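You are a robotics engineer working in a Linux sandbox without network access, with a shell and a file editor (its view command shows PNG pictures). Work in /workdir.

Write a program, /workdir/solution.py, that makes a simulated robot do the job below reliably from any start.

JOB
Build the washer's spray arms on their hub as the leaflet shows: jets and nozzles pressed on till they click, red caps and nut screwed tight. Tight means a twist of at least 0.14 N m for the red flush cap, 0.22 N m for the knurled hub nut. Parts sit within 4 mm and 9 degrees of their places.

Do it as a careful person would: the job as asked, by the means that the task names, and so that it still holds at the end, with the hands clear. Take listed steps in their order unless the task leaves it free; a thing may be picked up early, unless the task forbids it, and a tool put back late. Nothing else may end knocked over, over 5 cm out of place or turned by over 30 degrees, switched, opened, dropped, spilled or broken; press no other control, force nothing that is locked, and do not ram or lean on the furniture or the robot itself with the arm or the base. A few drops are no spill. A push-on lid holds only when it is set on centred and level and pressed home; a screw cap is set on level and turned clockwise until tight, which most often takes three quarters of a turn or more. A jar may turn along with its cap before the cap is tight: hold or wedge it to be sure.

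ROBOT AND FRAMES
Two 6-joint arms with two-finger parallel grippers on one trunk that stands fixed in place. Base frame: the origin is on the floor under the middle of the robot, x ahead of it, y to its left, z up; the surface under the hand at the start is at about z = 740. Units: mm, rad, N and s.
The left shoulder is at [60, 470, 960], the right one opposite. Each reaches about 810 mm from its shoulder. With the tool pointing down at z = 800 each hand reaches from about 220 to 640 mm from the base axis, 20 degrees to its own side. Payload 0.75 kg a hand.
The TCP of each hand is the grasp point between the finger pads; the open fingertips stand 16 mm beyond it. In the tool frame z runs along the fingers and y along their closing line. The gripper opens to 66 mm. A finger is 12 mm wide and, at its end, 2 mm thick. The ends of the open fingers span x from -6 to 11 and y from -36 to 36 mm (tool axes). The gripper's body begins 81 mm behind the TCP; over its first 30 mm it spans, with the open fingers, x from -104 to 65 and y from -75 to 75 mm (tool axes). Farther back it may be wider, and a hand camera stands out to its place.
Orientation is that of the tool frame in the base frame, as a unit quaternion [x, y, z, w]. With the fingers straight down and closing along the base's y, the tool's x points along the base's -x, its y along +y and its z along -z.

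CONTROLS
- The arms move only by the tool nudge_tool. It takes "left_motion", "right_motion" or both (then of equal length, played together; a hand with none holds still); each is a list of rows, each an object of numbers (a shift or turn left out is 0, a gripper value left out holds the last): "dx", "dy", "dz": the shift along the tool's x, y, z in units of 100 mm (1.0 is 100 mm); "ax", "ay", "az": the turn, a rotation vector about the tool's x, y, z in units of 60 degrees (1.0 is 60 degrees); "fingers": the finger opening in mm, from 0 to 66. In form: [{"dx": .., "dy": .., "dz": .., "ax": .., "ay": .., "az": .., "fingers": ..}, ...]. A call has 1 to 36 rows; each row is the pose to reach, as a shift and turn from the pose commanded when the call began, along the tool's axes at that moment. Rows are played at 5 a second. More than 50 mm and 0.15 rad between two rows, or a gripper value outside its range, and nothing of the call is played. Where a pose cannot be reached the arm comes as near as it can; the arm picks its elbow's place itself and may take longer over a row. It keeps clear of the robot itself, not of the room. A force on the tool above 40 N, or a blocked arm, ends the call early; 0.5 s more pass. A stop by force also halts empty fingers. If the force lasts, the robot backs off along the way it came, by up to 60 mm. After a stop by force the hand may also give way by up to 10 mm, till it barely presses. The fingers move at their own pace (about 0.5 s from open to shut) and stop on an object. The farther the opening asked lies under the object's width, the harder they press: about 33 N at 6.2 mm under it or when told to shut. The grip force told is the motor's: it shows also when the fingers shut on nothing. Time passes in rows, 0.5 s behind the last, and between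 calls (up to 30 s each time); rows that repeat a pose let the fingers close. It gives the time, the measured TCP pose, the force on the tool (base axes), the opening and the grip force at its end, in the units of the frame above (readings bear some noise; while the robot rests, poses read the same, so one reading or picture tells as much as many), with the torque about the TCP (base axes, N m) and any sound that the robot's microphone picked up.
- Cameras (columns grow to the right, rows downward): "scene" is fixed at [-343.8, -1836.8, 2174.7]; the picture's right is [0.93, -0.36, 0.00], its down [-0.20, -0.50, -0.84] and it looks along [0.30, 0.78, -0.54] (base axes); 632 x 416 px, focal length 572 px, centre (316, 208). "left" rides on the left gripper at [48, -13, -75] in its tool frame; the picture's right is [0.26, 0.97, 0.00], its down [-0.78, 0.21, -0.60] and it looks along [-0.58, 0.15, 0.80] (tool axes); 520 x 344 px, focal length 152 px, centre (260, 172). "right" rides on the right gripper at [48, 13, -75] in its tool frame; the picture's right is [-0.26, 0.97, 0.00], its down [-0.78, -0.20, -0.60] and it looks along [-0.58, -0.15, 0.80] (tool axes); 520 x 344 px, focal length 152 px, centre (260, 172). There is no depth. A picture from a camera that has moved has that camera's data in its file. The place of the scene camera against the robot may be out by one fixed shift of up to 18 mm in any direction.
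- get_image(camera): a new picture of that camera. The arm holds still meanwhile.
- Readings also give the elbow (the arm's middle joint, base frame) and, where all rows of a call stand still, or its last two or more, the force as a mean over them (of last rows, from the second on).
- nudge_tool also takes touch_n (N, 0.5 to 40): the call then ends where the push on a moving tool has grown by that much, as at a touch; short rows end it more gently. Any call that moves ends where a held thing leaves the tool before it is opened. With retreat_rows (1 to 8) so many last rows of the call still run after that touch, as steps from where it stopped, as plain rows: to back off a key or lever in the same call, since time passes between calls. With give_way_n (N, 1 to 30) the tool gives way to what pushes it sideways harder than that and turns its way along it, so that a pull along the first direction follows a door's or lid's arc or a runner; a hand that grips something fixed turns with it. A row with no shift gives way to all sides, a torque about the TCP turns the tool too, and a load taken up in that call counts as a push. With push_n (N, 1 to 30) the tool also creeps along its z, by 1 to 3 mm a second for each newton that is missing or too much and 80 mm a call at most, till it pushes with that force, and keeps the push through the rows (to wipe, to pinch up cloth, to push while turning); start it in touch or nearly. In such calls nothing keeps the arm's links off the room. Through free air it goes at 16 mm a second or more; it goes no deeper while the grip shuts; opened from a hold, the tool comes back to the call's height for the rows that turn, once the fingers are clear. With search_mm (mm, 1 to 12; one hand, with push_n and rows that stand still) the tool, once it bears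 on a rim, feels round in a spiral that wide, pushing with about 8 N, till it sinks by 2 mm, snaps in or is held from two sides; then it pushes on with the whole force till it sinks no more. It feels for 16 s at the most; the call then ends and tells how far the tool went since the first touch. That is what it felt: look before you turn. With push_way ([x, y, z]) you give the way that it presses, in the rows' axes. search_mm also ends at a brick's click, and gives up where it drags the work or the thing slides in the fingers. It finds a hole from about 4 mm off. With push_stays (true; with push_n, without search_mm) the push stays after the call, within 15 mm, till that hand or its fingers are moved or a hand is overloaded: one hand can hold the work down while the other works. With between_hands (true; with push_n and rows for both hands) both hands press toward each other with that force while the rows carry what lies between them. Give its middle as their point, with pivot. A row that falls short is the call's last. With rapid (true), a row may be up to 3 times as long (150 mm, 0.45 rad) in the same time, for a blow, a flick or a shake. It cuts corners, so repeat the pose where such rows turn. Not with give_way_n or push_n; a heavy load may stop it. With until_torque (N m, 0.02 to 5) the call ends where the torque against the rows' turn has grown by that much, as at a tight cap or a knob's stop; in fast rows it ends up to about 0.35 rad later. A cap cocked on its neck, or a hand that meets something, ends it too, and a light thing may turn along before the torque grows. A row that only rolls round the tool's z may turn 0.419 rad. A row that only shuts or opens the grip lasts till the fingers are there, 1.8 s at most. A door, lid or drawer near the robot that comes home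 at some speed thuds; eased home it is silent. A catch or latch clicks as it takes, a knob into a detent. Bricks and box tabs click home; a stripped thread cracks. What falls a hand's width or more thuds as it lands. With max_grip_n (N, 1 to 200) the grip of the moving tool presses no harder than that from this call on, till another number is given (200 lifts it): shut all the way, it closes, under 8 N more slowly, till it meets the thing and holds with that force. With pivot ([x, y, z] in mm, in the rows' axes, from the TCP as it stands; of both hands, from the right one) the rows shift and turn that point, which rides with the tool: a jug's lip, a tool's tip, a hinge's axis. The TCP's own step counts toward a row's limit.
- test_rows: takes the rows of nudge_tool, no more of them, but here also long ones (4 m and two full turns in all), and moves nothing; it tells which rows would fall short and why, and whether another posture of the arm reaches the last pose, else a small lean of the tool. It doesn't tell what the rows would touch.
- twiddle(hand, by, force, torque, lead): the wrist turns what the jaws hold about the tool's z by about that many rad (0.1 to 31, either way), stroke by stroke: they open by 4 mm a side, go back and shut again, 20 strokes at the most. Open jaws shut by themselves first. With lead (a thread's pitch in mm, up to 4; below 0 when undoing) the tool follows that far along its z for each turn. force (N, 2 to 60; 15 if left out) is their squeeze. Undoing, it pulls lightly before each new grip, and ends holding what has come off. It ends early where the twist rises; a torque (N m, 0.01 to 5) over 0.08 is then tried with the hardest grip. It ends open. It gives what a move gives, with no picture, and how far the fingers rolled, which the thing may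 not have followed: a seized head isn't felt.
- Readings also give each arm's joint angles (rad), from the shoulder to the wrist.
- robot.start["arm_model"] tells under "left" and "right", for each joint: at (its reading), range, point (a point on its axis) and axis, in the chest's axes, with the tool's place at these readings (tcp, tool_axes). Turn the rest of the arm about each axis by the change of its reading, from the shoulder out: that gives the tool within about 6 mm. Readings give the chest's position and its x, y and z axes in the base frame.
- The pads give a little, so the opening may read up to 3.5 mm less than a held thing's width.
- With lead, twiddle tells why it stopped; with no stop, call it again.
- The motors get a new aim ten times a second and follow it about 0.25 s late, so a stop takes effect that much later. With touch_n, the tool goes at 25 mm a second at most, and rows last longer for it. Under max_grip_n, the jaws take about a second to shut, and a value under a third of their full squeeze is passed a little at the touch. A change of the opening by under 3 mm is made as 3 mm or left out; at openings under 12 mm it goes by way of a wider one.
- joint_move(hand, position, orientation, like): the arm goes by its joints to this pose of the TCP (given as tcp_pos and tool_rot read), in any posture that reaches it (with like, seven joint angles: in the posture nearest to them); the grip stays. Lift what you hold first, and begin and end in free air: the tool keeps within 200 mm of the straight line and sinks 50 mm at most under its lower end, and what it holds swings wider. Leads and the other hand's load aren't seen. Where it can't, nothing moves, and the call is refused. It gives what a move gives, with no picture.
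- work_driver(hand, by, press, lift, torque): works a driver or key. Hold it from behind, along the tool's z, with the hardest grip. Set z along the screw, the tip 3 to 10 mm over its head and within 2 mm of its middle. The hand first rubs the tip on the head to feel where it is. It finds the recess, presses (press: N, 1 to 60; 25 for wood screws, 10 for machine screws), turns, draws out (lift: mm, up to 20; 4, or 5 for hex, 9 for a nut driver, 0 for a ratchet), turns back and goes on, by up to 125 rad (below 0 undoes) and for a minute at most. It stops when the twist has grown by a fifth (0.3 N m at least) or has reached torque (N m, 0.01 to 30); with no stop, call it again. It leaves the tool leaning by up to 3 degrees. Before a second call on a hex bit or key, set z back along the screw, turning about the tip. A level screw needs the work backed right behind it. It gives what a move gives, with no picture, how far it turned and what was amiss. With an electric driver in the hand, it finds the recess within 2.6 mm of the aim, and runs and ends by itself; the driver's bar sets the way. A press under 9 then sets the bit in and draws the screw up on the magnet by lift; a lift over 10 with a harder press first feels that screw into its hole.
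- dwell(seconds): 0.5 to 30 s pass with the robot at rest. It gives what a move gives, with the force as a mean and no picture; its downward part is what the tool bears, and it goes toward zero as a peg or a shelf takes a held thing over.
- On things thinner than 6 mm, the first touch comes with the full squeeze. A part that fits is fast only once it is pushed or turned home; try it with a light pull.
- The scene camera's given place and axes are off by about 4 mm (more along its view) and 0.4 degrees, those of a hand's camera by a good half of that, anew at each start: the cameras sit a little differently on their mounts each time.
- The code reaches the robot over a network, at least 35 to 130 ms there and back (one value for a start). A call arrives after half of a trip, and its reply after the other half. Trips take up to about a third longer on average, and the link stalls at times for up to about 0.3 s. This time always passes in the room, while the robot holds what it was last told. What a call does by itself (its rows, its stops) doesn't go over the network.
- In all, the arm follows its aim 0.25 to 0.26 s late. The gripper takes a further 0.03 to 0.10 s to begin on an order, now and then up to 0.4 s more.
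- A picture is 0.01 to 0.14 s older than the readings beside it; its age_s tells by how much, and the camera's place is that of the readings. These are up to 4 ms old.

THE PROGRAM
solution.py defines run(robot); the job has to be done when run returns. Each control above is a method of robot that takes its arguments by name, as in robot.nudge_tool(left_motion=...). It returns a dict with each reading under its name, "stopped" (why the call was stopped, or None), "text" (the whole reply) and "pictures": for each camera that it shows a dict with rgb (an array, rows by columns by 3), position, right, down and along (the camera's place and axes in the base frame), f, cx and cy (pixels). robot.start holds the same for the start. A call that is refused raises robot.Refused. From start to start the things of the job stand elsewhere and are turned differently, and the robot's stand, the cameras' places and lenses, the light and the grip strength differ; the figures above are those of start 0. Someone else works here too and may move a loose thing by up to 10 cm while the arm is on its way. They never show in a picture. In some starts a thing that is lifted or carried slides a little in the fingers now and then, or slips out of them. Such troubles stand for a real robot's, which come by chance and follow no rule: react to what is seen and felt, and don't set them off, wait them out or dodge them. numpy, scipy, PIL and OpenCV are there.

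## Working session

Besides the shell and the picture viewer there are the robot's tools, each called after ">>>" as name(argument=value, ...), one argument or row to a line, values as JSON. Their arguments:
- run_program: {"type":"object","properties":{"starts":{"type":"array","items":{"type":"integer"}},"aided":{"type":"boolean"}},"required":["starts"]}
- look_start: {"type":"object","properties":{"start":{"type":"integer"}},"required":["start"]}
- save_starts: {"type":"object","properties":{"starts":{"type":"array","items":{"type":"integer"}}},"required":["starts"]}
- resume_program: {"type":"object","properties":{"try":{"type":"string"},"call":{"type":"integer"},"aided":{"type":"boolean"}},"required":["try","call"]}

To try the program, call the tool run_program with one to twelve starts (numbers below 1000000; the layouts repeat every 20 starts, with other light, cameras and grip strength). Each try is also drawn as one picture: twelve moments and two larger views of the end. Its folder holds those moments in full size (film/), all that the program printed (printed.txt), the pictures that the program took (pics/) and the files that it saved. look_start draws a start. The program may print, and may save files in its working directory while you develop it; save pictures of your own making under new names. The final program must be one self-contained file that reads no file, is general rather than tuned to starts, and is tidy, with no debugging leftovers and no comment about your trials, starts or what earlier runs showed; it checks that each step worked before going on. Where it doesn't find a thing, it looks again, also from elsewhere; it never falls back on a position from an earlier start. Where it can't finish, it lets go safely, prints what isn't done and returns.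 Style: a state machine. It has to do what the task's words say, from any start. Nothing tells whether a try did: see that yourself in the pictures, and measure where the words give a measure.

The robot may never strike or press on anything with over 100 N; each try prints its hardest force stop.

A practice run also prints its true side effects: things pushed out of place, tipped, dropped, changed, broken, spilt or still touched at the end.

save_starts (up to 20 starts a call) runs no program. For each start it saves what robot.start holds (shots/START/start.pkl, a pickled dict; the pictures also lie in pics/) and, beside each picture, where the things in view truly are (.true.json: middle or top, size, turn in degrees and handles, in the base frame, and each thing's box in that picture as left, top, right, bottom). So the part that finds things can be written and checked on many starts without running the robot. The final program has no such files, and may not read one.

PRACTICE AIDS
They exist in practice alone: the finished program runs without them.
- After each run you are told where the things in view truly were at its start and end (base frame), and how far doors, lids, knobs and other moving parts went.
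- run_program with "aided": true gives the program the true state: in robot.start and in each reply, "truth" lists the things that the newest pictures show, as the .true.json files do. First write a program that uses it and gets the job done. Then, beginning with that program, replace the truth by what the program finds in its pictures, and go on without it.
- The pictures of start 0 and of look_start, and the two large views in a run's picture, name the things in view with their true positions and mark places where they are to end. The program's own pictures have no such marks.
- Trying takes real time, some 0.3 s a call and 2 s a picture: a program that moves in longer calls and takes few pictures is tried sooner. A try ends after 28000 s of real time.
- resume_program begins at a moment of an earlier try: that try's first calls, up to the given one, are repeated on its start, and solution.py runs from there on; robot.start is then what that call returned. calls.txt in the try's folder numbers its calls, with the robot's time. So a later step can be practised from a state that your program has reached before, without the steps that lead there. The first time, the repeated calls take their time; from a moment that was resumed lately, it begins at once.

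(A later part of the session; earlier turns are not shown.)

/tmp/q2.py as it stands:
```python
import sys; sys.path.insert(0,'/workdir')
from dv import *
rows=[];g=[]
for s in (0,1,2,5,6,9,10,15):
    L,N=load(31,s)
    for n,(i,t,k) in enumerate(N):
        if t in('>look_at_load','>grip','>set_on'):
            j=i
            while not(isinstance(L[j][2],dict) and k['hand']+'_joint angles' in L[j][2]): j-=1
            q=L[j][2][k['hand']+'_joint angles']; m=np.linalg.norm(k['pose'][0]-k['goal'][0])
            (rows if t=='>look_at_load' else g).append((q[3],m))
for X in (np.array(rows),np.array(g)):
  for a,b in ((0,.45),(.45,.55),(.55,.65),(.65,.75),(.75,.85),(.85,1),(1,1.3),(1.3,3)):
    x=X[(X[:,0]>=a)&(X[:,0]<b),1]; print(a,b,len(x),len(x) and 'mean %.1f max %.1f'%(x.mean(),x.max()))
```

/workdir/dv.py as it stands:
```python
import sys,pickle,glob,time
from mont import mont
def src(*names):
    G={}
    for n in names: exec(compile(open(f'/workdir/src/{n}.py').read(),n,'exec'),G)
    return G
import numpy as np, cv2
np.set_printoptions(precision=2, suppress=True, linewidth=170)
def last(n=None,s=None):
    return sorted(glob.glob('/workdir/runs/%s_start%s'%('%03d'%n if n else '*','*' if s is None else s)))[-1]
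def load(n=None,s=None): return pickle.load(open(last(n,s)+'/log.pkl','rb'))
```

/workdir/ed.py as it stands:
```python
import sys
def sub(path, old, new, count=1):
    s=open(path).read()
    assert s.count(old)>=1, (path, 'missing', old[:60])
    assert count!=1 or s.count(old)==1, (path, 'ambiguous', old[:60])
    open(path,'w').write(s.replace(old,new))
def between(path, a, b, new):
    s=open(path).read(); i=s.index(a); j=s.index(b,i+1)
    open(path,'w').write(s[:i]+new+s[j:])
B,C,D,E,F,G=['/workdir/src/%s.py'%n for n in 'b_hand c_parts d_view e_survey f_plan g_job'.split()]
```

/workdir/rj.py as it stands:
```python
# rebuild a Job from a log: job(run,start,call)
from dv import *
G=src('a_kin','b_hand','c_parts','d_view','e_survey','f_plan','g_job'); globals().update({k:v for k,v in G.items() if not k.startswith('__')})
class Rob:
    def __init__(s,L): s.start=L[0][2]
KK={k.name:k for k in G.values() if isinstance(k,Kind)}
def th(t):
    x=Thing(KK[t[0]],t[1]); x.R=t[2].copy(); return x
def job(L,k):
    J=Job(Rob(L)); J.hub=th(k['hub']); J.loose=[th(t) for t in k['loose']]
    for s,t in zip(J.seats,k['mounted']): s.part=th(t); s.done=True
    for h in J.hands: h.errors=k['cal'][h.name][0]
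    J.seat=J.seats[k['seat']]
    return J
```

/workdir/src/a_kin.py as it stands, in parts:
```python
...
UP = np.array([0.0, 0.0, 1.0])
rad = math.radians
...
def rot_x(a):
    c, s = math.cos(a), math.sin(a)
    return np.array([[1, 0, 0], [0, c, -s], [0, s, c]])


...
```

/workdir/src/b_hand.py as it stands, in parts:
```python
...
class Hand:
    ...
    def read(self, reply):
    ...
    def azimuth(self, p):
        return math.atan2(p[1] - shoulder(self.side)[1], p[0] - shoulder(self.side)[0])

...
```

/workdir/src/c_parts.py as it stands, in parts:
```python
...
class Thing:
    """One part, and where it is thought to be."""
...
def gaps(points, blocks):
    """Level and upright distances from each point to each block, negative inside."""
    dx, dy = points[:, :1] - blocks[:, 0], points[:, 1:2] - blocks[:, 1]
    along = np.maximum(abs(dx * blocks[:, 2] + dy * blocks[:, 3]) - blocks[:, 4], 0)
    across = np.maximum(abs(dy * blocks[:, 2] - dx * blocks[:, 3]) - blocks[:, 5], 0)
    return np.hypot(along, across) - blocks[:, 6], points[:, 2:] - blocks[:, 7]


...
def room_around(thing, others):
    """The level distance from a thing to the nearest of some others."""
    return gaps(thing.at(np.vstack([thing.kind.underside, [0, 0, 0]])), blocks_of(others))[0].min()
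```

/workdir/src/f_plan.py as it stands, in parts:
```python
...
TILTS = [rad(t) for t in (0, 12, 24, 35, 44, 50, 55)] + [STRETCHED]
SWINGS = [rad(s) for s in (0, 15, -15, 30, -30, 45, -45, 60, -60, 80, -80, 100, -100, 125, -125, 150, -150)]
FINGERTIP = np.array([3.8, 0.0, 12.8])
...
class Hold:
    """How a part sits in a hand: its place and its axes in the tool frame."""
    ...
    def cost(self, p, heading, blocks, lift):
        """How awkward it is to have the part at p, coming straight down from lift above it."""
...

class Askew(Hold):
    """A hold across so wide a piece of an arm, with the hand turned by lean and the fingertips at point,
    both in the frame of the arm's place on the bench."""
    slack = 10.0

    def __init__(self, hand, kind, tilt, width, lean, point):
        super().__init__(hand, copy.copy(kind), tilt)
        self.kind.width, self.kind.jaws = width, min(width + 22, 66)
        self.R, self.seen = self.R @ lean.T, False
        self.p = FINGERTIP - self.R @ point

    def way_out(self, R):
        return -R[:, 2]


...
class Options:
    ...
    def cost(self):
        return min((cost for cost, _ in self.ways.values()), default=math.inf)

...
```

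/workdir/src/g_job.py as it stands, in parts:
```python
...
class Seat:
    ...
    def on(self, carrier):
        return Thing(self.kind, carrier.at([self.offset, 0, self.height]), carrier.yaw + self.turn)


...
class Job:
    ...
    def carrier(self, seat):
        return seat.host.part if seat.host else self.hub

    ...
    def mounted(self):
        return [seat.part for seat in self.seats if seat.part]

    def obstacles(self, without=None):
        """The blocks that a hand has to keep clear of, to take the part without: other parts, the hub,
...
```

>>> run_program(
  starts=[86,80,81,82,83,84,87,89,90,92,94,106],
)

```text
start 86: the program ran to its end; ended at 2203 s after 1336 calls; force stops 0; side effects: none; picture: runs/057_start86/film.png
truly, at the start (base frame, mm): grey wash arm middle [520.0, 195.0, 756.0], turned 0.0 degrees; black rinse arm middle [454.0, -433.0, 752.0], turned 74.0 degrees; green spacer middle [540.0, 95.0, 753.0], turned -23.0 degrees; white thrust ring middle [634.0, -93.0, 744.0], turned -130.0 degrees; white thrust ring middle [376.0, 57.0, 744.0], turned 114.0 degrees; blue jet middle [426.0, 348.0, 749.0], turned -169.0 degrees; blue jet middle [550.0, 257.0, 749.0], turned 124.0 degrees; blue jet middle [435.0, 104.0, 749.0], turned -48.0 degrees; blue jet middle [482.0, 299.0, 749.0], turned -157.0 degrees; red flush cap middle [418.0, 272.0, 748.0], turned 114.0 degrees; red flush cap middle [587.0, 341.0, 748.0], turned -102.0 degrees; yellow nozzle middle [428.0, -94.0, 748.0], turned 102.0 degrees; yellow nozzle middle [408.0, -171.0, 748.0], turned -52.0 degrees; yellow nozzle middle [701.0, -355.0, 748.0], turned 120.0 degrees; knurled hub nut middle [485.0, -186.0, 748.0], turned -47.0 degrees
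truly, at the end (base frame, mm): grey wash arm middle [520.0, -50.0, 795.0], turned 90.0 degrees; black rinse arm middle [520.0, -50.0, 841.0], turned 0.0 degrees; green spacer middle [521.0, -50.0, 816.0], turned -48.0 degrees; white thrust ring middle [521.0, -50.0, 774.0], turned 94.0 degrees; blue jet middle [520.0, -145.0, 812.0], turned 139.0 degrees; blue jet middle [521.0, 45.0, 812.0], turned 139.0 degrees; red flush cap middle [519.0, -203.0, 811.0], turned 59.0 degrees; yellow nozzle middle [470.0, -51.0, 854.0], turned 58.0 degrees; yellow nozzle middle [650.0, -49.0, 854.0], turned -60.0 degrees; yellow nozzle middle [430.0, -51.0, 853.0], turned -117.0 degrees; knurled hub nut middle [520.0, -50.0, 862.0], turned -125.0 degrees; red clip middle [450.0, -665.0, 752.0], turned -90.0 degrees; blue stacking post middle [520.0, -670.0, 775.0], turned -90.0 degrees; green divider middle [515.0, -736.0, 776.0], turned 0.0 degrees; blue tray middle [510.0, 720.0, 755.0], turned -90.0 degrees; blue stacking post middle [590.0, -670.0, 775.0], turned -90.0 degrees
blue jet: it stood on the rim
blue jet: the blue jet is not where it was
The spray arms are built.

start 80: the program ran to its end; ended at 1918 s after 1209 calls; force stops 0; side effects: none; picture: runs/057_start80/film.png
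truly, at the start (base frame, mm): grey wash arm middle [501.0, 338.0, 756.0], turned 1.0 degrees; black rinse arm middle [430.0, -178.0, 752.0], turned 0.0 degrees; green spacer middle [437.0, -243.0, 753.0], turned -52.0 degrees; white thrust ring middle [555.0, 261.0, 744.0], turned 20.0 degrees; white thrust ring middle [629.0, 213.0, 744.0], turned 131.0 degrees; blue jet middle [385.0, 593.0, 749.0], turned 18.0 degrees; blue jet middle [502.0, 415.0, 749.0], turned 17.0 degrees; blue jet middle [695.0, 466.0, 749.0], turned -66.0 degrees; blue jet middle [390.0, 462.0, 749.0], turned -26.0 degrees; red flush cap middle [331.0, 469.0, 748.0], turned -65.0 degrees; red flush cap middle [604.0, 432.0, 748.0], turned -29.0 degrees; yellow nozzle middle [425.0, -129.0, 748.0], turned 18.0 degrees; yellow nozzle middle [321.0, -24.0, 748.0], turned 177.0 degrees; yellow nozzle middle [548.0, -225.0, 748.0], turned -10.0 degrees; yellow nozzle middle [323.0, 143.0, 748.0], turned 46.0 degrees; yellow nozzle middle [372.0, 148.0, 748.0], turned -154.0 degrees
truly, at the end (base frame, mm): grey wash arm middle [470.0, 100.0, 795.0], turned -90.0 degrees; black rinse arm middle [470.0, 100.0, 841.0], turned 179.0 degrees; green spacer middle [471.0, 100.0, 816.0], turned -32.0 degrees; white thrust ring middle [470.0, 100.0, 849.0], turned 45.0 degrees; blue jet middle [471.0, 150.0, 812.0], turned -70.0 degrees; blue jet middle [470.0, 50.0, 812.0], turned -68.0 degrees; blue jet middle [470.0, 5.0, 812.0], turned -118.0 degrees; blue jet middle [471.0, 195.0, 812.0], turned -71.0 degrees; red flush cap middle [470.0, -53.0, 811.0], turned -35.0 degrees; red flush cap middle [471.0, 253.0, 811.0], turned -41.0 degrees; yellow nozzle middle [380.0, 101.0, 853.0], turned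 -10.0 degrees; yellow nozzle middle [600.0, 98.0, 854.0], turned 168.0 degrees; yellow nozzle middle [420.0, 100.0, 853.0], turned -12.0 degrees; yellow nozzle middle [520.0, 99.0, 853.0], turned 73.0 degrees; yellow nozzle middle [560.0, 99.0, 854.0], turned -114.0 degrees; yellow nozzle middle [340.0, 101.0, 853.0], turned -71.0 degrees
blue jet: it stood on the rim
red cap: it stood on the rim
green spacer: it jams on the shaft
yellow nozzle: it did not click
yellow nozzle: it stood on the rim
yellow nozzle: it stood on the rim
The spray arms are built.

start 81: the program ran to its end; ended at 2091 s after 1278 calls; force stops 0; side effects: none; picture: runs/057_start81/film.png
truly, at the start (base frame, mm): grey wash arm middle [437.0, 307.0, 756.0], turned -1.0 degrees; black rinse arm middle [460.0, -231.0, 752.0], turned -14.0 degrees; green spacer middle [306.0, -10.0, 753.0], turned 120.0 degrees; white thrust ring middle [601.0, -19.0, 744.0], turned -166.0 degrees; white thrust ring middle [269.0, 162.0, 744.0], turned 145.0 degrees; blue jet middle [522.0, 157.0, 749.0], turned -106.0 degrees; blue jet middle [365.0, 196.0, 749.0], turned -1.0 degrees; blue jet middle [360.0, 399.0, 749.0], turned -67.0 degrees; blue jet middle [302.0, 429.0, 749.0], turned 138.0 degrees; red flush cap middle [603.0, 376.0, 748.0], turned -114.0 degrees; red flush cap middle [406.0, 506.0, 748.0], turned -67.0 degrees; yellow nozzle middle [285.0, -174.0, 748.0], turned -11.0 degrees; yellow nozzle middle [405.0, -342.0, 748.0], turned 163.0 degrees; yellow nozzle middle [290.0, -429.0, 748.0], turned 55.0 degrees; yellow nozzle middle [437.0, 146.0, 748.0], turned 141.0 degrees; yellow nozzle middle [511.0, 45.0, 748.0], turned -99.0 degrees
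truly, at the end (base frame, mm): grey wash arm middle [420.0, 50.0, 795.0], turned -89.0 degrees; black rinse arm middle [420.0, 51.0, 841.0], turned -180.0 degrees; green spacer middle [420.0, 50.0, 816.0], turned 122.0 degrees; white thrust ring middle [420.0, 50.0, 849.0], turned 150.0 degrees; blue jet middle [421.0, 0.0, 812.0], turned -154.0 degrees; blue jet middle [421.0, -45.0, 812.0], turned -60.0 degrees; blue jet middle [420.0, 100.0, 812.0], turned -114.0 degrees; blue jet middle [419.0, 145.0, 812.0], turned 105.0 degrees; red flush cap middle [422.0, -103.0, 811.0], turned -131.0 degrees; red flush cap middle [419.0, 203.0, 811.0], turned -110.0 degrees; yellow nozzle middle [550.0, 51.0, 854.0], turned 35.0 degrees; yellow nozzle middle [370.0, 50.0, 854.0], turned 157.0 degrees; yellow nozzle middle [470.0, 51.0, 854.0], turned 13.0 degrees; yellow nozzle middle [510.0, 51.0, 854.0], turned 124.0 degrees; knurled hub nut middle [420.0, 50.0, 862.0], turned -1.0 degrees; red clip middle [350.0, -565.0, 752.0], turned -90.0 degrees
wash arm: stopped in row 6 (left hand): the held thing left the tool
rinse arm: stopped in row 5 (left hand): the held thing left the tool
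rinse arm: stopped in row 3 (left hand): the held thing left the tool
The spray arms are built.

start 82: the program ran to its end; ended at 2065 s after 1266 calls; force stops 0; side effects: none; picture: runs/057_start82/film.png
truly, at the start (base frame, mm): grey wash arm middle [462.0, 221.0, 756.0], turned 5.0 degrees; black rinse arm middle [443.0, -259.0, 752.0], turned -14.0 degrees; green spacer middle [385.0, 142.0, 753.0], turned 96.0 degrees; white thrust ring middle [464.0, 398.0, 744.0], turned 47.0 degrees; white thrust ring middle [616.0, 135.0, 744.0], turned 77.0 degrees; blue jet middle [474.0, -172.0, 749.0], turned 102.0 degrees; blue jet middle [389.0, 362.0, 749.0], turned -146.0 degrees; blue jet middle [436.0, 298.0, 749.0], turned -53.0 degrees; blue jet middle [411.0, 55.0, 749.0], turned 126.0 degrees; red flush cap middle [528.0, 77.0, 748.0], turned -147.0 degrees; red flush cap middle [547.0, 345.0, 748.0], turned -171.0 degrees; yellow nozzle middle [311.0, -390.0, 748.0], turned -65.0 degrees; yellow nozzle middle [592.0, -487.0, 748.0], turned 147.0 degrees; yellow nozzle middle [361.0, -37.0, 748.0], turned -99.0 degrees; yellow nozzle middle [355.0, -100.0, 748.0], turned 34.0 degrees; yellow nozzle middle [386.0, -154.0, 748.0], turned 43.0 degrees
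truly, at the end (base frame, mm): grey wash arm middle [470.0, -50.0, 795.0], turned -91.0 degrees; black rinse arm middle [470.0, -50.0, 841.0], turned 0.0 degrees; green spacer middle [470.0, -50.0, 816.0], turned 96.0 degrees; white thrust ring middle [470.0, -50.0, 849.0], turned 48.0 degrees; blue jet middle [470.0, -100.0, 812.0], turned 124.0 degrees; blue jet middle [469.0, -145.0, 812.0], turned 142.0 degrees; blue jet middle [471.0, 45.0, 812.0], turned -75.0 degrees; blue jet middle [471.0, 0.0, 812.0], turned 96.0 degrees; red flush cap middle [472.0, 103.0, 811.0], turned -147.0 degrees; red flush cap middle [469.0, -203.0, 811.0], turned 108.0 degrees; yellow nozzle middle [420.0, -50.0, 854.0], turned -107.0 degrees; yellow nozzle middle [520.0, -50.0, 854.0], turned -7.0 degrees; knurled hub nut middle [470.0, -50.0, 862.0], turned 28.0 degrees; red clip middle [400.0, -665.0, 752.0], turned -90.0 degrees; blue stacking post middle [470.0, -670.0, 775.0], turned -90.0 degrees; green divider middle [465.0, -736.0, 776.0], turned 0.0 degrees
wash arm: the rinse arm is not where it was
yellow nozzle: it stood on the rim
The spray arms are built.

start 83: the program ran to its end; ended at 1160 s after 660 calls; force stops 0; side effects: none; picture: runs/057_start83/film.png
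truly, at the start (base frame, mm): grey wash arm middle [531.0, 257.0, 756.0], turned -6.0 degrees; black rinse arm middle [456.0, -233.0, 752.0], turned 178.0 degrees; green spacer middle [400.0, -137.0, 753.0], turned -148.0 degrees; white thrust ring middle [659.0, -65.0, 744.0], turned 34.0 degrees; white thrust ring middle [448.0, 141.0, 744.0], turned 172.0 degrees; blue jet middle [611.0, 113.0, 749.0], turned 3.0 degrees; blue jet middle [541.0, 112.0, 749.0], turned 164.0 degrees; blue jet middle [412.0, 371.0, 749.0], turned 19.0 degrees; red flush cap middle [609.0, 40.0, 748.0], turned -111.0 degrees; red flush cap middle [322.0, 263.0, 748.0], turned 34.0 degrees; yellow nozzle middle [455.0, -289.0, 748.0], turned -41.0 degrees; yellow nozzle middle [449.0, -334.0, 748.0], turned -159.0 degrees; yellow nozzle middle [641.0, -405.0, 748.0], turned -75.0 degrees; yellow nozzle middle [331.0, -397.0, 748.0], turned 35.0 degrees; yellow nozzle middle [526.0, -166.0, 748.0], turned 116.0 degrees; yellow nozzle middle [360.0, -43.0, 748.0], turned 113.0 degrees
truly, at the end (base frame, mm): grey wash arm middle [470.0, 0.0, 795.0], turned -92.0 degrees; black rinse arm middle [456.0, -233.0, 752.0], turned 178.0 degrees; green spacer middle [400.0, -137.0, 753.0], turned -148.0 degrees; white thrust ring middle [659.0, -65.0, 744.0], turned 34.0 degrees; blue jet middle [468.0, -50.0, 812.0], turned -64.0 degrees; blue jet middle [466.0, -95.0, 812.0], turned -160.0 degrees; blue jet middle [472.0, 50.0, 812.0], turned 73.0 degrees; blue jet middle [474.0, 95.0, 812.0], turned -11.0 degrees; red flush cap middle [557.0, 32.0, 748.0], turned -110.0 degrees; red flush cap middle [476.0, 153.0, 811.0], turned 33.0 degrees; yellow nozzle middle [455.0, -289.0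, 748.0], turned -41.0 degrees; yellow nozzle middle [449.0, -334.0, 748.0], turned -159.0 degrees; yellow nozzle middle [641.0, -405.0, 748.0], turned -75.0 degrees; yellow nozzle middle [331.0, -397.0, 748.0], turned 35.0 degrees; yellow nozzle middle [526.0, -166.0, 748.0], turned 116.0 degrees; yellow nozzle middle [360.0, -43.0, 748.0], turned 113.0 degrees
red cap: the red cap is not where it was
red cap: no hand can bring it to its place
red cap: no hand can bring it to its place
red cap: no hand can bring it to its place
red cap: no hand can bring it to its place
red cap: no hand can bring it to its place
red cap: no hand can bring it to its place
red cap: no hand can bring it to its place
red cap: no hand can bring it to its place
red cap: no hand can bring it to its place
red cap: no hand can bring it to its place
red cap: no hand can bring it to its place
red cap: no hand can bring it to its place
red cap: no hand can bring it to its place
red cap: no hand can bring it to its place
Not done: red cap, green spacer, rinse arm, yellow nozzle, yellow nozzle, yellow nozzle, yellow nozzle, yellow nozzle, yellow nozzle, white ring, hub nut

start 84: the program ran to its end; ended at 2153 s after 1334 calls; force stops 0; side effects: none; picture: runs/057_start84/film.png
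truly, at the start (base frame, mm): grey wash arm middle [470.0, 245.0, 756.0], turned 0.0 degrees; black rinse arm middle [480.0, -429.0, 752.0], turned -40.0 degrees; green spacer middle [478.0, -155.0, 753.0], turned 122.0 degrees; white thrust ring middle [358.0, -108.0, 744.0], turned -175.0 degrees; white thrust ring middle [277.0, 149.0, 744.0], turned 38.0 degrees; blue jet middle [367.0, 19.0, 749.0], turned -7.0 degrees; blue jet middle [423.0, 184.0, 749.0], turned -112.0 degrees; blue jet middle [359.0, -45.0, 749.0], turned 82.0 degrees; red flush cap middle [371.0, 402.0, 748.0], turned -99.0 degrees; red flush cap middle [628.0, 359.0, 748.0], turned -120.0 degrees; yellow nozzle middle [514.0, -233.0, 748.0], turned -41.0 degrees; yellow nozzle middle [372.0, -239.0, 748.0], turned -57.0 degrees; yellow nozzle middle [553.0, -264.0, 748.0], turned 104.0 degrees; knurled hub nut middle [477.0, 106.0, 748.0], turned 164.0 degrees
truly, at the end (base frame, mm): grey wash arm middle [470.0, 0.0, 795.0], turned -89.0 degrees; black rinse arm middle [470.0, 0.0, 841.0], turned 0.0 degrees; white thrust ring middle [470.0, 0.0, 849.0], turned -113.0 degrees; blue jet middle [471.0, -50.0, 812.0], turned -21.0 degrees; blue jet middle [471.0, -95.0, 812.0], turned -172.0 degrees; blue jet middle [469.0, 95.0, 812.0], turned 178.0 degrees; blue jet middle [470.0, 50.0, 812.0], turned 100.0 degrees; red flush cap middle [469.0, 153.0, 811.0], turned -125.0 degrees; red flush cap middle [472.0, -153.0, 811.0], turned 175.0 degrees; yellow nozzle middle [420.0, 0.0, 854.0], turned -17.0 degrees; yellow nozzle middle [560.0, 1.0, 853.0], turned -64.0 degrees; yellow nozzle middle [600.0, 1.0, 853.0], turned -64.0 degrees; yellow nozzle middle [520.0, 1.0, 853.0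], turned 12.0 degrees; knurled hub nut middle [470.0, 0.0, 862.0], turned 90.0 degrees; red clip middle [400.0, -615.0, 752.0], turned -90.0 degrees; blue stacking post middle [470.0, -620.0, 775.0], turned -90.0 degrees
red cap: stopped in row 3 (left hand): the held thing left the tool
red cap: stopped in row 3 (left hand): the held thing left the tool
The spray arms are built.

start 87: the program ran to its end; ended at 1371 s after 845 calls; force stops 0; side effects: none; picture: runs/057_start87/film.png
truly, at the start (base frame, mm): grey wash arm middle [458.0, 342.0, 756.0], turned 0.0 degrees; black rinse arm middle [613.0, -238.0, 752.0], turned 99.0 degrees; green spacer middle [501.0, -7.0, 753.0], turned 164.0 degrees; white thrust ring middle [564.0, 194.0, 744.0], turned 117.0 degrees; white thrust ring middle [595.0, 124.0, 744.0], turned -47.0 degrees; blue jet middle [463.0, 486.0, 749.0], turned 11.0 degrees; blue jet middle [382.0, 103.0, 749.0], turned -6.0 degrees; blue jet middle [368.0, 285.0, 749.0], turned -157.0 degrees; blue jet middle [417.0, 409.0, 749.0], turned 173.0 degrees; red flush cap middle [510.0, 483.0, 748.0], turned -138.0 degrees; red flush cap middle [630.0, 417.0, 748.0], turned 152.0 degrees; yellow nozzle middle [292.0, 194.0, 748.0], turned 131.0 degrees; yellow nozzle middle [341.0, -81.0, 748.0], turned 174.0 degrees; yellow nozzle middle [395.0, -114.0, 748.0], turned 102.0 degrees; yellow nozzle middle [399.0, -30.0, 748.0], turned 40.0 degrees; yellow nozzle middle [527.0, -271.0, 748.0], turned 98.0 degrees
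truly, at the end (base frame, mm): grey wash arm middle [470.0, 100.0, 795.0], turned -92.0 degrees; black rinse arm middle [687.0, -265.0, 752.0], turned 98.0 degrees; white thrust ring middle [356.0, 21.0, 744.0], turned -57.0 degrees; red flush cap middle [477.0, 253.0, 811.0], turned -170.0 degrees; red flush cap middle [463.0, -53.0, 811.0], turned 122.0 degrees; yellow nozzle middle [341.0, -81.0, 748.0], turned 174.0 degrees; yellow nozzle middle [283.0, -21.0, 748.0], turned -37.0 degrees; yellow nozzle middle [395.0, -114.0, 748.0], turned 102.0 degrees; yellow nozzle middle [399.0, -30.0, 748.0], turned 40.0 degrees; knurled hub nut middle [526.0, -166.0, 748.0], turned 20.0 degrees; red clip middle [400.0, -515.0, 752.0], turned -90.0 degrees; blue stacking post middle [470.0, -520.0, 775.0], turned -90.0 degrees; green divider middle [465.0, -586.0, 776.0], turned 0.0 degrees; divider stand middle [465.0, -640.0, 753.0], turned -90.0 degrees; blue stacking post middle [540.0, -520.0, 775.0], turned -90.0 degrees
wash arm: it meets something above its seat
wash arm: it meets something above its seat
red cap: it stood on the rim
red cap: it stood on the rim
red cap: it stood on the rim
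red cap: it stood on the rim
red cap: it stood on the rim
red cap: it stood on the rim
rinse arm: the rinse arm is not where it was
rinse arm: no hand can take hold of it
rinse arm: no hand can take hold of it
rinse arm: no hand can take hold of it
rinse arm: no hand can take hold of it
rinse arm: no hand can take hold of it
rinse arm: no hand can take hold of it
rinse arm: no hand can take hold of it
Not done: rinse arm, yellow nozzle, yellow nozzle, yellow nozzle, yellow nozzle, yellow nozzle, yellow nozzle, white ring, hub nut

start 89: the program ran to its end; ended at 2017 s after 1229 calls; force stops 0; side effects: none; picture: runs/057_start89/film.png
truly, at the start (base frame, mm): grey wash arm middle [470.0, 245.0, 756.0], turned 0.0 degrees; black rinse arm middle [479.0, -257.0, 752.0], turned 2.0 degrees; green spacer middle [537.0, -165.0, 753.0], turned -24.0 degrees; white thrust ring middle [401.0, 338.0, 744.0], turned -37.0 degrees; white thrust ring middle [532.0, 134.0, 744.0], turned 17.0 degrees; blue jet middle [368.0, 44.0, 749.0], turned -35.0 degrees; blue jet middle [581.0, -63.0, 749.0], turned -140.0 degrees; blue jet middle [585.0, -21.0, 749.0], turned -4.0 degrees; blue jet middle [600.0, 306.0, 749.0], turned -48.0 degrees; red flush cap middle [534.0, 336.0, 748.0], turned 95.0 degrees; red flush cap middle [612.0, 55.0, 748.0], turned 150.0 degrees; yellow nozzle middle [686.0, -277.0, 748.0], turned 33.0 degrees; yellow nozzle middle [453.0, -122.0, 748.0], turned 122.0 degrees; yellow nozzle middle [339.0, -110.0, 748.0], turned -177.0 degrees; yellow nozzle middle [301.0, -47.0, 748.0], turned 55.0 degrees; yellow nozzle middle [476.0, 91.0, 748.0], turned -37.0 degrees
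truly, at the end (base frame, mm): grey wash arm middle [470.0, 0.0, 795.0], turned -91.0 degrees; black rinse arm middle [470.0, 0.0, 841.0], turned 0.0 degrees; green spacer middle [471.0, 0.0, 816.0], turned -72.0 degrees; white thrust ring middle [471.0, 0.0, 849.0], turned -95.0 degrees; blue jet middle [471.0, 50.0, 812.0], turned -28.0 degrees; blue jet middle [470.0, -50.0, 812.0], turned -135.0 degrees; blue jet middle [469.0, -95.0, 812.0], turned -49.0 degrees; blue jet middle [471.0, 95.0, 812.0], turned -73.0 degrees; red flush cap middle [472.0, 153.0, 811.0], turned 70.0 degrees; red flush cap middle [469.0, -153.0, 811.0], turned 141.0 degrees; yellow nozzle middle [560.0, 0.0, 854.0], turned 60.0 degrees; yellow nozzle middle [420.0, 1.0, 853.0], turned 141.0 degrees; yellow nozzle middle [520.0, 0.0, 853.0], turned 171.0 degrees; yellow nozzle middle [380.0, 1.0, 854.0], turned 48.0 degrees; yellow nozzle middle [600.0, 0.0, 854.0], turned -6.0 degrees; knurled hub nut middle [470.0, 0.0, 862.0], turned 98.0 degrees
white ring: the white ring is not where it was
The spray arms are built.

start 90: the program ran to its end; ended at 2158 s after 1329 calls; force stops 0; side effects: none; picture: runs/057_start90/film.png
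truly, at the start (base frame, mm): grey wash arm middle [449.0, 92.0, 756.0], turned 2.0 degrees; black rinse arm middle [586.0, -626.0, 752.0], turned -20.0 degrees; green spacer middle [587.0, 27.0, 753.0], turned 5.0 degrees; white thrust ring middle [540.0, -76.0, 744.0], turned 70.0 degrees; white thrust ring middle [585.0, -149.0, 744.0], turned 61.0 degrees; blue jet middle [632.0, -245.0, 749.0], turned 52.0 degrees; blue jet middle [676.0, 97.0, 749.0], turned -29.0 degrees; blue jet middle [575.0, 208.0, 749.0], turned -64.0 degrees; blue jet middle [463.0, 203.0, 749.0], turned 49.0 degrees; red flush cap middle [307.0, 189.0, 748.0], turned 36.0 degrees; red flush cap middle [415.0, 182.0, 748.0], turned 159.0 degrees; yellow nozzle middle [424.0, -348.0, 748.0], turned -163.0 degrees; yellow nozzle middle [458.0, -419.0, 748.0], turned 35.0 degrees; yellow nozzle middle [328.0, -325.0, 748.0], turned -148.0 degrees; yellow nozzle middle [384.0, -342.0, 748.0], turned -35.0 degrees; knurled hub nut middle [305.0, -166.0, 748.0], turned 122.0 degrees
truly, at the end (base frame, mm): grey wash arm middle [470.0, -200.0, 795.0], turned -91.0 degrees; black rinse arm middle [470.0, -200.0, 841.0], turned 0.0 degrees; green spacer middle [471.0, -200.0, 816.0], turned 25.0 degrees; white thrust ring middle [470.0, -200.0, 849.0], turned 72.0 degrees; blue jet middle [471.0, -150.0, 812.0], turned 109.0 degrees; blue jet middle [472.0, -105.0, 812.0], turned -53.0 degrees; red flush cap middle [467.0, -353.0, 811.0], turned 27.0 degrees; red flush cap middle [474.0, -47.0, 811.0], turned -168.0 degrees; yellow nozzle middle [379.0, -200.0, 854.0], turned -110.0 degrees; yellow nozzle middle [420.0, -200.0, 854.0], turned -141.0 degrees; yellow nozzle middle [340.0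, -199.0, 853.0], turned -11.0 degrees; yellow nozzle middle [520.0, -200.0, 854.0], turned -30.0 degrees; blue tray middle [460.0, 570.0, 755.0], turned -90.0 degrees; red clip middle [400.0, -815.0, 752.0], turned -90.0 degrees; blue stacking post middle [470.0, -820.0, 775.0], turned -90.0 degrees; blue stacking post middle [540.0, -820.0, 775.0], turned -90.0 degrees
white ring: the white ring is not where it was
blue jet: it stood on the rim
blue jet: it stood on the rim
yellow nozzle: it did not click
The spray arms are built.

start 92: the program ran to its end; ended at 2270 s after 1333 calls; force stops 0; side effects: none; picture: runs/057_start92/film.png
truly, at the start (base frame, mm): grey wash arm middle [453.0, 224.0, 756.0], turned -8.0 degrees; black rinse arm middle [470.0, -290.0, 752.0], turned 0.0 degrees; green spacer middle [646.0, -102.0, 753.0], turned -62.0 degrees; white thrust ring middle [455.0, -221.0, 744.0], turned -32.0 degrees; white thrust ring middle [314.0, -22.0, 744.0], turned -47.0 degrees; blue jet middle [423.0, 62.0, 749.0], turned 152.0 degrees; blue jet middle [289.0, 99.0, 749.0], turned 5.0 degrees; blue jet middle [574.0, 146.0, 749.0], turned -144.0 degrees; blue jet middle [372.0, -36.0, 749.0], turned -135.0 degrees; red flush cap middle [494.0, 78.0, 748.0], turned -115.0 degrees; yellow nozzle middle [392.0, -363.0, 748.0], turned 120.0 degrees; yellow nozzle middle [501.0, -133.0, 748.0], turned 89.0 degrees; yellow nozzle middle [422.0, -420.0, 748.0], turned -148.0 degrees; yellow nozzle middle [559.0, -75.0, 748.0], turned -141.0 degrees; yellow nozzle middle [299.0, -136.0, 748.0], turned 83.0 degrees; yellow nozzle middle [607.0, -46.0, 748.0], turned -167.0 degrees
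truly, at the end (base frame, mm): grey wash arm middle [470.0, -50.0, 795.0], turned -90.0 degrees; black rinse arm middle [470.0, -50.0, 841.0], turned 0.0 degrees; green spacer middle [470.0, -50.0, 816.0], turned -16.0 degrees; white thrust ring middle [471.0, -50.0, 849.0], turned -33.0 degrees; blue jet middle [470.0, -145.0, 812.0], turned 179.0 degrees; blue jet middle [470.0, -100.0, 812.0], turned -7.0 degrees; blue jet middle [470.0, 45.0, 812.0], turned -156.0 degrees; blue jet middle [470.0, 0.0, 812.0], turned -122.0 degrees; red flush cap middle [470.0, -203.0, 811.0], turned -108.0 degrees; red flush cap middle [470.0, 103.0, 811.0], turned -76.0 degrees; yellow nozzle middle [600.0, -49.0, 854.0], turned 126.0 degrees; yellow nozzle middle [340.0, -50.0, 853.0], turned 92.0 degrees; yellow nozzle middle [420.0, -50.0, 853.0], turned -107.0 degrees; yellow nozzle middle [560.0, -49.0, 854.0], turned -80.0 degrees; yellow nozzle middle [520.0, -49.0, 853.0], turned 116.0 degrees; yellow nozzle middle [380.0, -50.0, 853.0], turned 137.0 degrees
yellow nozzle: it did not click
hub nut: stopped in row 5 (right hand): the held thing left the tool
The spray arms are built.

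start 94: the program ran to its end; ended at 1945 s after 1234 calls; force stops 0; side effects: none; picture: runs/057_start94/film.png
truly, at the start (base frame, mm): grey wash arm middle [486.0, 248.0, 756.0], turned -1.0 degrees; black rinse arm middle [487.0, -233.0, 752.0], turned 10.0 degrees; white thrust ring middle [418.0, 176.0, 744.0], turned 90.0 degrees; white thrust ring middle [601.0, -138.0, 744.0], turned 93.0 degrees; blue jet middle [581.0, 168.0, 749.0], turned 113.0 degrees; blue jet middle [382.0, 350.0, 749.0], turned -33.0 degrees; blue jet middle [537.0, 134.0, 749.0], turned -2.0 degrees; blue jet middle [570.0, 319.0, 749.0], turned -11.0 degrees; red flush cap middle [335.0, 46.0, 748.0], turned 176.0 degrees; red flush cap middle [621.0, 336.0, 748.0], turned 153.0 degrees; yellow nozzle middle [298.0, -323.0, 748.0], turned 66.0 degrees; yellow nozzle middle [489.0, -363.0, 748.0], turned -18.0 degrees; yellow nozzle middle [571.0, -50.0, 748.0], turned 95.0 degrees; yellow nozzle middle [531.0, -88.0, 748.0], turned 123.0 degrees; yellow nozzle middle [585.0, -336.0, 748.0], turned 56.0 degrees; knurled hub nut middle [371.0, -89.0, 748.0], turned 44.0 degrees
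truly, at the end (base frame, mm): grey wash arm middle [470.0, 0.0, 795.0], turned -90.0 degrees; black rinse arm middle [470.0, 0.0, 841.0], turned 0.0 degrees; green spacer middle [470.0, 0.0, 816.0], turned 118.0 degrees; white thrust ring middle [469.0, 0.0, 849.0], turned 82.0 degrees; blue jet middle [470.0, -50.0, 812.0], turned 66.0 degrees; blue jet middle [470.0, 95.0, 812.0], turned -58.0 degrees; blue jet middle [470.0, -95.0, 812.0], turned 58.0 degrees; blue jet middle [470.0, 50.0, 812.0], turned -39.0 degrees; red flush cap middle [470.0, 153.0, 811.0], turned -167.0 degrees; red flush cap middle [470.0, -153.0, 811.0], turned 85.0 degrees; yellow nozzle middle [420.0, 0.0, 854.0], turned 31.0 degrees; yellow nozzle middle [600.0, -1.0, 854.0], turned 12.0 degrees; yellow nozzle middle [380.0, 0.0, 854.0], turned 77.0 degrees; yellow nozzle middle [520.0, 0.0, 853.0], turned 45.0 degrees; yellow nozzle middle [340.0, 0.0, 853.0], turned 145.0 degrees; yellow nozzle middle [560.0, 0.0, 854.0], turned 28.0 degrees
The spray arms are built.

start 106: the program ran to its end; ended at 2077 s after 1327 calls; force stops 0; side effects: none; picture: runs/057_start106/film.png
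truly, at the start (base frame, mm): grey wash arm middle [520.0, 195.0, 756.0], turned 0.0 degrees; black rinse arm middle [454.0, -433.0, 752.0], turned 74.0 degrees; green spacer middle [540.0, 95.0, 753.0], turned -23.0 degrees; white thrust ring middle [634.0, -93.0, 744.0], turned -130.0 degrees; white thrust ring middle [376.0, 57.0, 744.0], turned 114.0 degrees; blue jet middle [426.0, 348.0, 749.0], turned -169.0 degrees; blue jet middle [550.0, 257.0, 749.0], turned 124.0 degrees; blue jet middle [435.0, 104.0, 749.0], turned -48.0 degrees; blue jet middle [482.0, 299.0, 749.0], turned -157.0 degrees; red flush cap middle [418.0, 272.0, 748.0], turned 114.0 degrees; red flush cap middle [587.0, 341.0, 748.0], turned -102.0 degrees; yellow nozzle middle [428.0, -94.0, 748.0], turned 102.0 degrees; yellow nozzle middle [408.0, -171.0, 748.0], turned -52.0 degrees; yellow nozzle middle [496.0, -242.0, 748.0], turned -113.0 degrees; yellow nozzle middle [561.0, -209.0, 748.0], turned -5.0 degrees; knurled hub nut middle [485.0, -186.0, 748.0], turned -47.0 degrees
truly, at the end (base frame, mm): grey wash arm middle [520.0, -50.0, 795.0], turned 90.0 degrees; black rinse arm middle [520.0, -50.0, 841.0], turned 0.0 degrees; green spacer middle [521.0, -50.0, 816.0], turned -18.0 degrees; white thrust ring middle [520.0, -50.0, 774.0], turned 99.0 degrees; blue jet middle [521.0, -145.0, 812.0], turned 131.0 degrees; blue jet middle [520.0, 45.0, 812.0], turned 139.0 degrees; red flush cap middle [521.0, -203.0, 811.0], turned 55.0 degrees; yellow nozzle middle [470.0, -50.0, 854.0], turned 59.0 degrees; yellow nozzle middle [650.0, -49.0, 854.0], turned -58.0 degrees; yellow nozzle middle [390.0, -50.0, 853.0], turned -107.0 degrees; red clip middle [450.0, -665.0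, 752.0], turned -90.0 degrees; blue stacking post middle [520.0, -670.0, 775.0], turned -90.0 degrees; green divider middle [515.0, -736.0, 776.0], turned 0.0 degrees; blue tray middle [510.0, 720.0, 755.0], turned -90.0 degrees; blue stacking post middle [590.0, -670.0, 775.0], turned -90.0 degrees; divider stand middle [515.0, -790.0, 753.0], turned -90.0 degrees
wash arm: the green spacer is not where it was
blue jet: it stood on the rim
The spray arms are built.
```

```bash
cd /workdir && cat > /tmp/e1.py <<'EOF'
from ed import *
sub(F, '''class Askew(Hold):''', '''class Scoop(Hold):
    """The wide open jaws round a part that is next to one finger, which will sweep it to the middle."""

    def __init__(self, hand, kind, tilt, side):
        super().__init__(hand, copy.copy(kind), tilt)
        self.kind.jaws = 66
        self.p = self.p + [0, side * (29 - kind.width / 2), 0]


class Askew(Hold):''')
EOF
PYTHONPATH=.:$PYTHONPATH python3 /tmp/e1.py; cat > /tmp/q.py <<'EOF'
from rj import *
def setup(run,s,nseat):
    L,N=load(run,s); k=[k for i,t,k in N if t=='>choose'][0]; J=job(L,k); J.loose=[]
    for seat in J.seats[:nseat]: seat.part=seat.on(J.carrier(seat)); seat.done=True
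    return J
def feasible(J,part,holds,swings):
    blocks=J.obstacles(part); blocks=blocks[gaps(part.p[None],blocks)[0][0]<260]
    for hold in holds:
        for sw in swings:
            if hold.cost(part.p,hold.hand.azimuth(part.p)+sw,blocks,30)<math.inf: return True
    return False
run,s,nseat=map(int,sys.argv[1:4]); kind=KK[sys.argv[4]]
J=setup(run,s,nseat); print('hub',J.hub.p.round(),kind.name,nseat,' '*16)
fine=np.radians(np.arange(-180,180,8))
H0=[Hold(h,kind,t) for h in J.hands for t in TILTS]; H1=[Scoop(h,kind,t,sd) for h in J.hands for t in TILTS for sd in(1,-1)]
def finger(h,t,sd,dy,up):
    x=Scoop(h,kind,t,sd); x.p[1]=sd*dy; x.p=x.p-x.R@(UP*up); return x
H2=[finger(h,t,sd,33+kind.width/2+5,5) for h in J.hands for t in TILTS for sd in(1,-1)]
for x in range(190,-81,-15):
    row=''
    for y in range(165,-166,-15):
        p=Thing(kind,J.hub.p+[x,y,0])
        row+='# ' if room_around(p,[J.hub]+J.mounted())<0 else '. ' if feasible(J,p,H0,SWINGS) else 's ' if feasible(J,p,H1,SWINGS) else 'f ' if feasible(J,p,H1,fine) else 'o ' if feasible(J,p,H2,fine) else 'X '
    print('%5d'%x,row,flush=True)
EOF
export PYTHONPATH=.:$PYTHONPATH OMP_NUM_THREADS=1; (python3 /tmp/q.py 57 83 7 "red cap" > /tmp/o1 & python3 /tmp/q.py 57 83 13 "yellow nozzle" > /tmp/o2; wait); paste /tmp/o1 /tmp/o2;  (python3 /tmp/q.py 57 86 5 "blue jet" > /tmp/o1 & python3 /tmp/q.py 57 86 13 "yellow nozzle" > /tmp/o2; wait); paste /tmp/o1 /tmp/o2
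```

```text
hub [466.   2. 740.] red cap 7                 	hub [466.   2. 740.] yellow nozzle 13                 
  190 . . . . . . . . . . o X X o . . . . . . . . . 	  190 . . . . . . . . . s X X X o . . . . . . . . . 
  175 . . . . . . . . . . s o . . . . . . . . . . . 	  175 . . . . . . . . . . o X o . . . . . . . . . . 
  160 . . . . . . . . . . . . . . . . . . . . . . . 	  160 . . . . . . . . . . o X o . . . . . . . . . . 
  145 . . . . . . . . . . . . . . . . . . . . . . . 	  145 . . . . . . . . . . # # # . . . . . . . . . . 
  130 . . . . . . . . . . . . . . . . . . . . . . . 	  130 . . . . . . . . . . # # # . . . . . . . . . . 
  115 . . . . . . . . . . . . . . . . . . . . . . . 	  115 . . . . . . . . . . # # # . . . . . . . . . . 
  100 . . . . . . . . . . . s . s . . . . . . . . . 	  100 . . . . . . . . . s # # # s . . . . . . . . . 
   85 . . . . . . . . . f f o o f s . . . . . . . . 	   85 . . . . . . . . . s # # # s . . . . . . . . . 
   70 . . . . . . . o o o o o o o o o . . . . . . . 	   70 . . . . . . . o o o # # # o o o . . . . . . . 
   55 . . . . . s o o o o o o o o o o o s . . . . . 	   55 . . . . . . o o o o # # # o o o f s . . . . . 
   40 . s s f o o o o X X X X X X X o o o o o s s . 	   40 . . s f o o o o X X # # # X X o o o o o s . . 
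   25 # # # # # # # # # # # # # # # # # # # # # # # 	   25 . # # # # # # # # # # # # # # # # # # # # # # 
   10 # # # # # # # # # # # # # # # # # # # # # # # 	   10 # # # # # # # # # # # # # # # # # # # # # # # 
   -5 # # # # # # # # # # # # # # # # # # # # # # # 	   -5 # # # # # # # # # # # # # # # # # # # # # # # 
  -20 # # # # # # # # # # # # # # # # # # # # # # # 	  -20 # # # # # # # # # # # # # # # # # # # # # # # 
  -35 . . . . . . o o f # # # # # f s s . . . . . . 	  -35 . . . . . . . s X X # # # X X s . . . . . . . 
  -50 . . . . . . . . . o o o o o . . . . . . . . . 	  -50 . . . . . . . . . o # # # o o . . . . . . . . 
  -65 . . . . . . . . . . . . . . . . . . . . . . . 	  -65 . . . . . . . . . s # # # f s . . . . . . . . 
  -80 . . . . . . . . . . . . . . . . . . . . . . . 	  -80 . . . . . . . . . . # # # . . . . . . . . . . 
hub [519. -45. 740.] blue jet 5                 	hub [519. -45. 740.] yellow nozzle 13                 
  190 . o X X X X X X X X X X X X X o . . . . . . . 	  190 . o X X X X X X X X X X X X X o . . . . . . . 
  175 . . . o X X X X X X X X X o . . . . . . . . . 	  175 . . . o X X X X X X X X X o s . . . . . . . . 
  160 . . . . o X X X X X X X f . . . . . . . . . . 	  160 . . . . o X X X X X X X o f . . . . . . . . . 
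  145 . . . . . . o X X X o . . . . . . . . . . . . 	  145 . . . . . . o X X X # # o . . . . . . . . . . 
  130 . . . . . . s o X o . . . . . . . . . . . . . 	  130 . . . . . . s o X X # # # . . . . . . . . . . 
  115 . . . . s s s o o o o f s . . . . . . . . . . 	  115 . . . . s s s s o X # # # s . . . . . . . . . 
  100 . . . . s o o o o o o o s s s . . . . . . . . 	  100 . . . . s f o o o X # # # o s . . . . . . . . 
   85 . . . . o o o o o o o o o o f . . . . . . . . 	   85 . . . . o o o o o X # # # o f . . . . . . . . 
   70 . . . s o o o X X X o o o o o o . . . . . . . 	   70 . . . s o o o X X X # # # o o o f . . . . . . 
   55 . . o o o o X X X X X X X o o o o o s . . . . 	   55 . . o o o X X X X X # # # X o o o o s . . . . 
   40 . o o o o o o o X X X X X X X o o o o o f s . 	   40 . o o o o o X X X X # # # X X o o o o o s s . 
   25 s # # # # # # # # # # # # # # # # # # # # # # 	   25 s # # # # # # # # # # # # # # # # # # # # # # 
   10 # # # # # # # # # # # # # # # # # # # # # # # 	   10 # # # # # # # # # # # # # # # # # # # # # # # 
   -5 # # # # # # # # # # # # # # # # # # # # # # # 	   -5 # # # # # # # # # # # # # # # # # # # # # # # 
  -20 # # # # # # # # # # # # # # # # # # # # # # # 	  -20 # # # # # # # # # # # # # # # # # # # # # # # 
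  -35 . . . . . . s s X X # # # X X s s . . . . . . 	  -35 . . . . . . . o X X # # # X X f . . . . . . . 
  -50 . . . . . . . . . o o o o o . . . . . . . . . 	  -50 . . . . . . . . . o # # # o o . . . . . . . . 
  -65 . . . . . . . . . . . . . . . . . . . . . . . 	  -65 . . . . . . . . . s # # # s . . . . . . . . . 
  -80 . . . . . . . . . . . . . . . . . . . . . . . 	  -80 . . . . . . . . . . # # # . . . . . . . . . . 
```

```bash
cd /workdir && python3 - <<'EOF'
s=open('/tmp/q.py').read()
s=s.replace("H2=[finger(h,t,sd,33+kind.width/2+5,5) for h in J.hands for t in TILTS for sd in(1,-1)]","""def rolled(h,t,rho,off):
    x=Hold(h,copy.copy(kind),t); x.kind.jaws=kind.width+10+2*abs(off)
    x.R=x.R@rot_x(rho).T; low=(np.array([(8.6,y,16) for y in (-x.kind.jaws/2-2,x.kind.jaws/2+2)]+[(-1,y,16) for y in (-x.kind.jaws/2-2,x.kind.jaws/2+2)])-FINGERTIP)@x.R
    x.p=FINGERTIP-x.R@np.array([0,off,2-low[:,2].min()]); return x
H2=[rolled(h,t,rad(r),0) for h in J.hands for t in TILTS for r in(18,-18)]
H3=[rolled(h,t,rad(r),0) for h in J.hands for t in TILTS for r in(28,-28)]""")
s=s.replace("'s ' if feasible(J,p,H1,SWINGS) else 'f ' if feasible(J,p,H1,fine) else 'o ' if feasible(J,p,H2,fine) else 'X '","'r ' if feasible(J,p,H2,fine) else 's ' if feasible(J,p,H1,fine) else 'R ' if feasible(J,p,H3,fine) else 'X '")
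open('/tmp/q2.py','w').write(s)
EOF
export PYTHONPATH=.:$PYTHONPATH OMP_NUM_THREADS=1; (python3 /tmp/q2.py 57 83 7 "red cap" > /tmp/o1 & python3 /tmp/q2.py 57 83 13 "yellow nozzle" > /tmp/o2; wait); paste /tmp/o1 /tmp/o2;  (python3 /tmp/q2.py 57 86 5 "blue jet" > /tmp/o1 & python3 /tmp/q2.py 57 86 13 "yellow nozzle" > /tmp/o2; wait); paste /tmp/o1 /tmp/o2
```

```text
hub [466.   2. 740.] red cap 7                 	hub [466.   2. 740.] yellow nozzle 13                 
  190 . . . . . . . . . . X X X X . . . . . . . . . 	  190 . . . . . . . . . X X X X X . . . . . . . . . 
  175 . . . . . . . . . . r X . . . . . . . . . . . 	  175 . . . . . . . . . . X X X . . . . . . . . . . 
  160 . . . . . . . . . . . . . . . . . . . . . . . 	  160 . . . . . . . . . . X X X . . . . . . . . . . 
  145 . . . . . . . . . . . . . . . . . . . . . . . 	  145 . . . . . . . . . . # # # . . . . . . . . . . 
  130 . . . . . . . . . . . . . . . . . . . . . . . 	  130 . . . . . . . . . . # # # . . . . . . . . . . 
  115 . . . . . . . . . . . . . . . . . . . . . . . 	  115 . . . . . . . . . . # # # . . . . . . . . . . 
  100 . . . . . . . . . . . r . r . . . . . . . . . 	  100 . . . . . . . . . r # # # r . . . . . . . . . 
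   85 . . . . . . . . . r r r r r r . . . . . . . . 	   85 . . . . . . . . . r # # # r . . . . . . . . . 
   70 . . . . . . . r r r R R R r r r . . . . . . . 	   70 . . . . . . . r R R # # # R R r . . . . . . . 
   55 . . . . . r r r r R X X X X r r r r . . . . . 	   55 . . . . . . r r X X # # # X X r r r . . . . . 
   40 . r r r r r r R X X X X X X X R R r r r r r . 	   40 . . r r r r r R X X # # # X X R R r r r r . . 
   25 # # # # # # # # # # # # # # # # # # # # # # # 	   25 . # # # # # # # # # # # # # # # # # # # # # # 
   10 # # # # # # # # # # # # # # # # # # # # # # # 	   10 # # # # # # # # # # # # # # # # # # # # # # # 
   -5 # # # # # # # # # # # # # # # # # # # # # # # 	   -5 # # # # # # # # # # # # # # # # # # # # # # # 
  -20 # # # # # # # # # # # # # # # # # # # # # # # 	  -20 # # # # # # # # # # # # # # # # # # # # # # # 
  -35 . . . . . . r r r # # # # # r r r . . . . . . 	  -35 . . . . . . . s X X # # # X X s . . . . . . . 
  -50 . . . . . . . . . r r r r r . . . . . . . . . 	  -50 . . . . . . . . . R # # # R R . . . . . . . . 
  -65 . . . . . . . . . . . . . . . . . . . . . . . 	  -65 . . . . . . . . . s # # # s r . . . . . . . . 
  -80 . . . . . . . . . . . . . . . . . . . . . . . 	  -80 . . . . . . . . . . # # # . . . . . . . . . . 
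hub [519. -45. 740.] blue jet 5                 	hub [519. -45. 740.] yellow nozzle 13                 
  190 . X X X X X X X X X X X X X X X . . . . . . . 	  190 . X X X X X X X X X X X X X X X . . . . . . . 
  175 . . . X X X X X X X X X X X . . . . . . . . . 	  175 . . . X X X X X X X X X X X r . . . . . . . . 
  160 . . . . X X X X X X X X s . . . . . . . . . . 	  160 . . . . X X X X X X X X X r . . . . . . . . . 
  145 . . . . . . X X X X X . . . . . . . . . . . . 	  145 . . . . . . X X X X # # X . . . . . . . . . . 
  130 . . . . . . r X X X . . . . . . . . . . . . . 	  130 . . . . . . r X X X # # # . . . . . . . . . . 
  115 . . . . r r s X X X X r r . . . . . . . . . . 	  115 . . . . r r s s X X # # # r . . . . . . . . . 
  100 . . . . r r X X X X X r s r r . . . . . . . . 	  100 . . . . r r X X X X # # # r r . . . . . . . . 
   85 . . . . r r X X X X X X X r r . . . . . . . . 	   85 . . . . r r X X X X # # # r s . . . . . . . . 
   70 . . . r R X X X X X X X X X r r . . . . . . . 	   70 . . . r X X X X X X # # # X R r r . . . . . . 
   55 . . r R R X X X X X X X X X X R r r r . . . . 	   55 . . r R X X X X X X # # # X X R r r r . . . . 
   40 . r X X X X X X X X X X X X X X X X X X s r . 	   40 . r X X X X X X X X # # # X X X X X X X s r . 
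   25 r # # # # # # # # # # # # # # # # # # # # # # 	   25 r # # # # # # # # # # # # # # # # # # # # # # 
   10 # # # # # # # # # # # # # # # # # # # # # # # 	   10 # # # # # # # # # # # # # # # # # # # # # # # 
   -5 # # # # # # # # # # # # # # # # # # # # # # # 	   -5 # # # # # # # # # # # # # # # # # # # # # # # 
  -20 # # # # # # # # # # # # # # # # # # # # # # # 	  -20 # # # # # # # # # # # # # # # # # # # # # # # 
  -35 . . . . . . r s X X # # # X X s r . . . . . . 	  -35 . . . . . . . R X X # # # X X s . . . . . . . 
  -50 . . . . . . . . . R R R R R . . . . . . . . . 	  -50 . . . . . . . . . R # # # R R . . . . . . . . 
  -65 . . . . . . . . . . . . . . . . . . . . . . . 	  -65 . . . . . . . . . s # # # s . . . . . . . . . 
  -80 . . . . . . . . . . . . . . . . . . . . . . . 	  -80 . . . . . . . . . . # # # . . . . . . . . . . 
```

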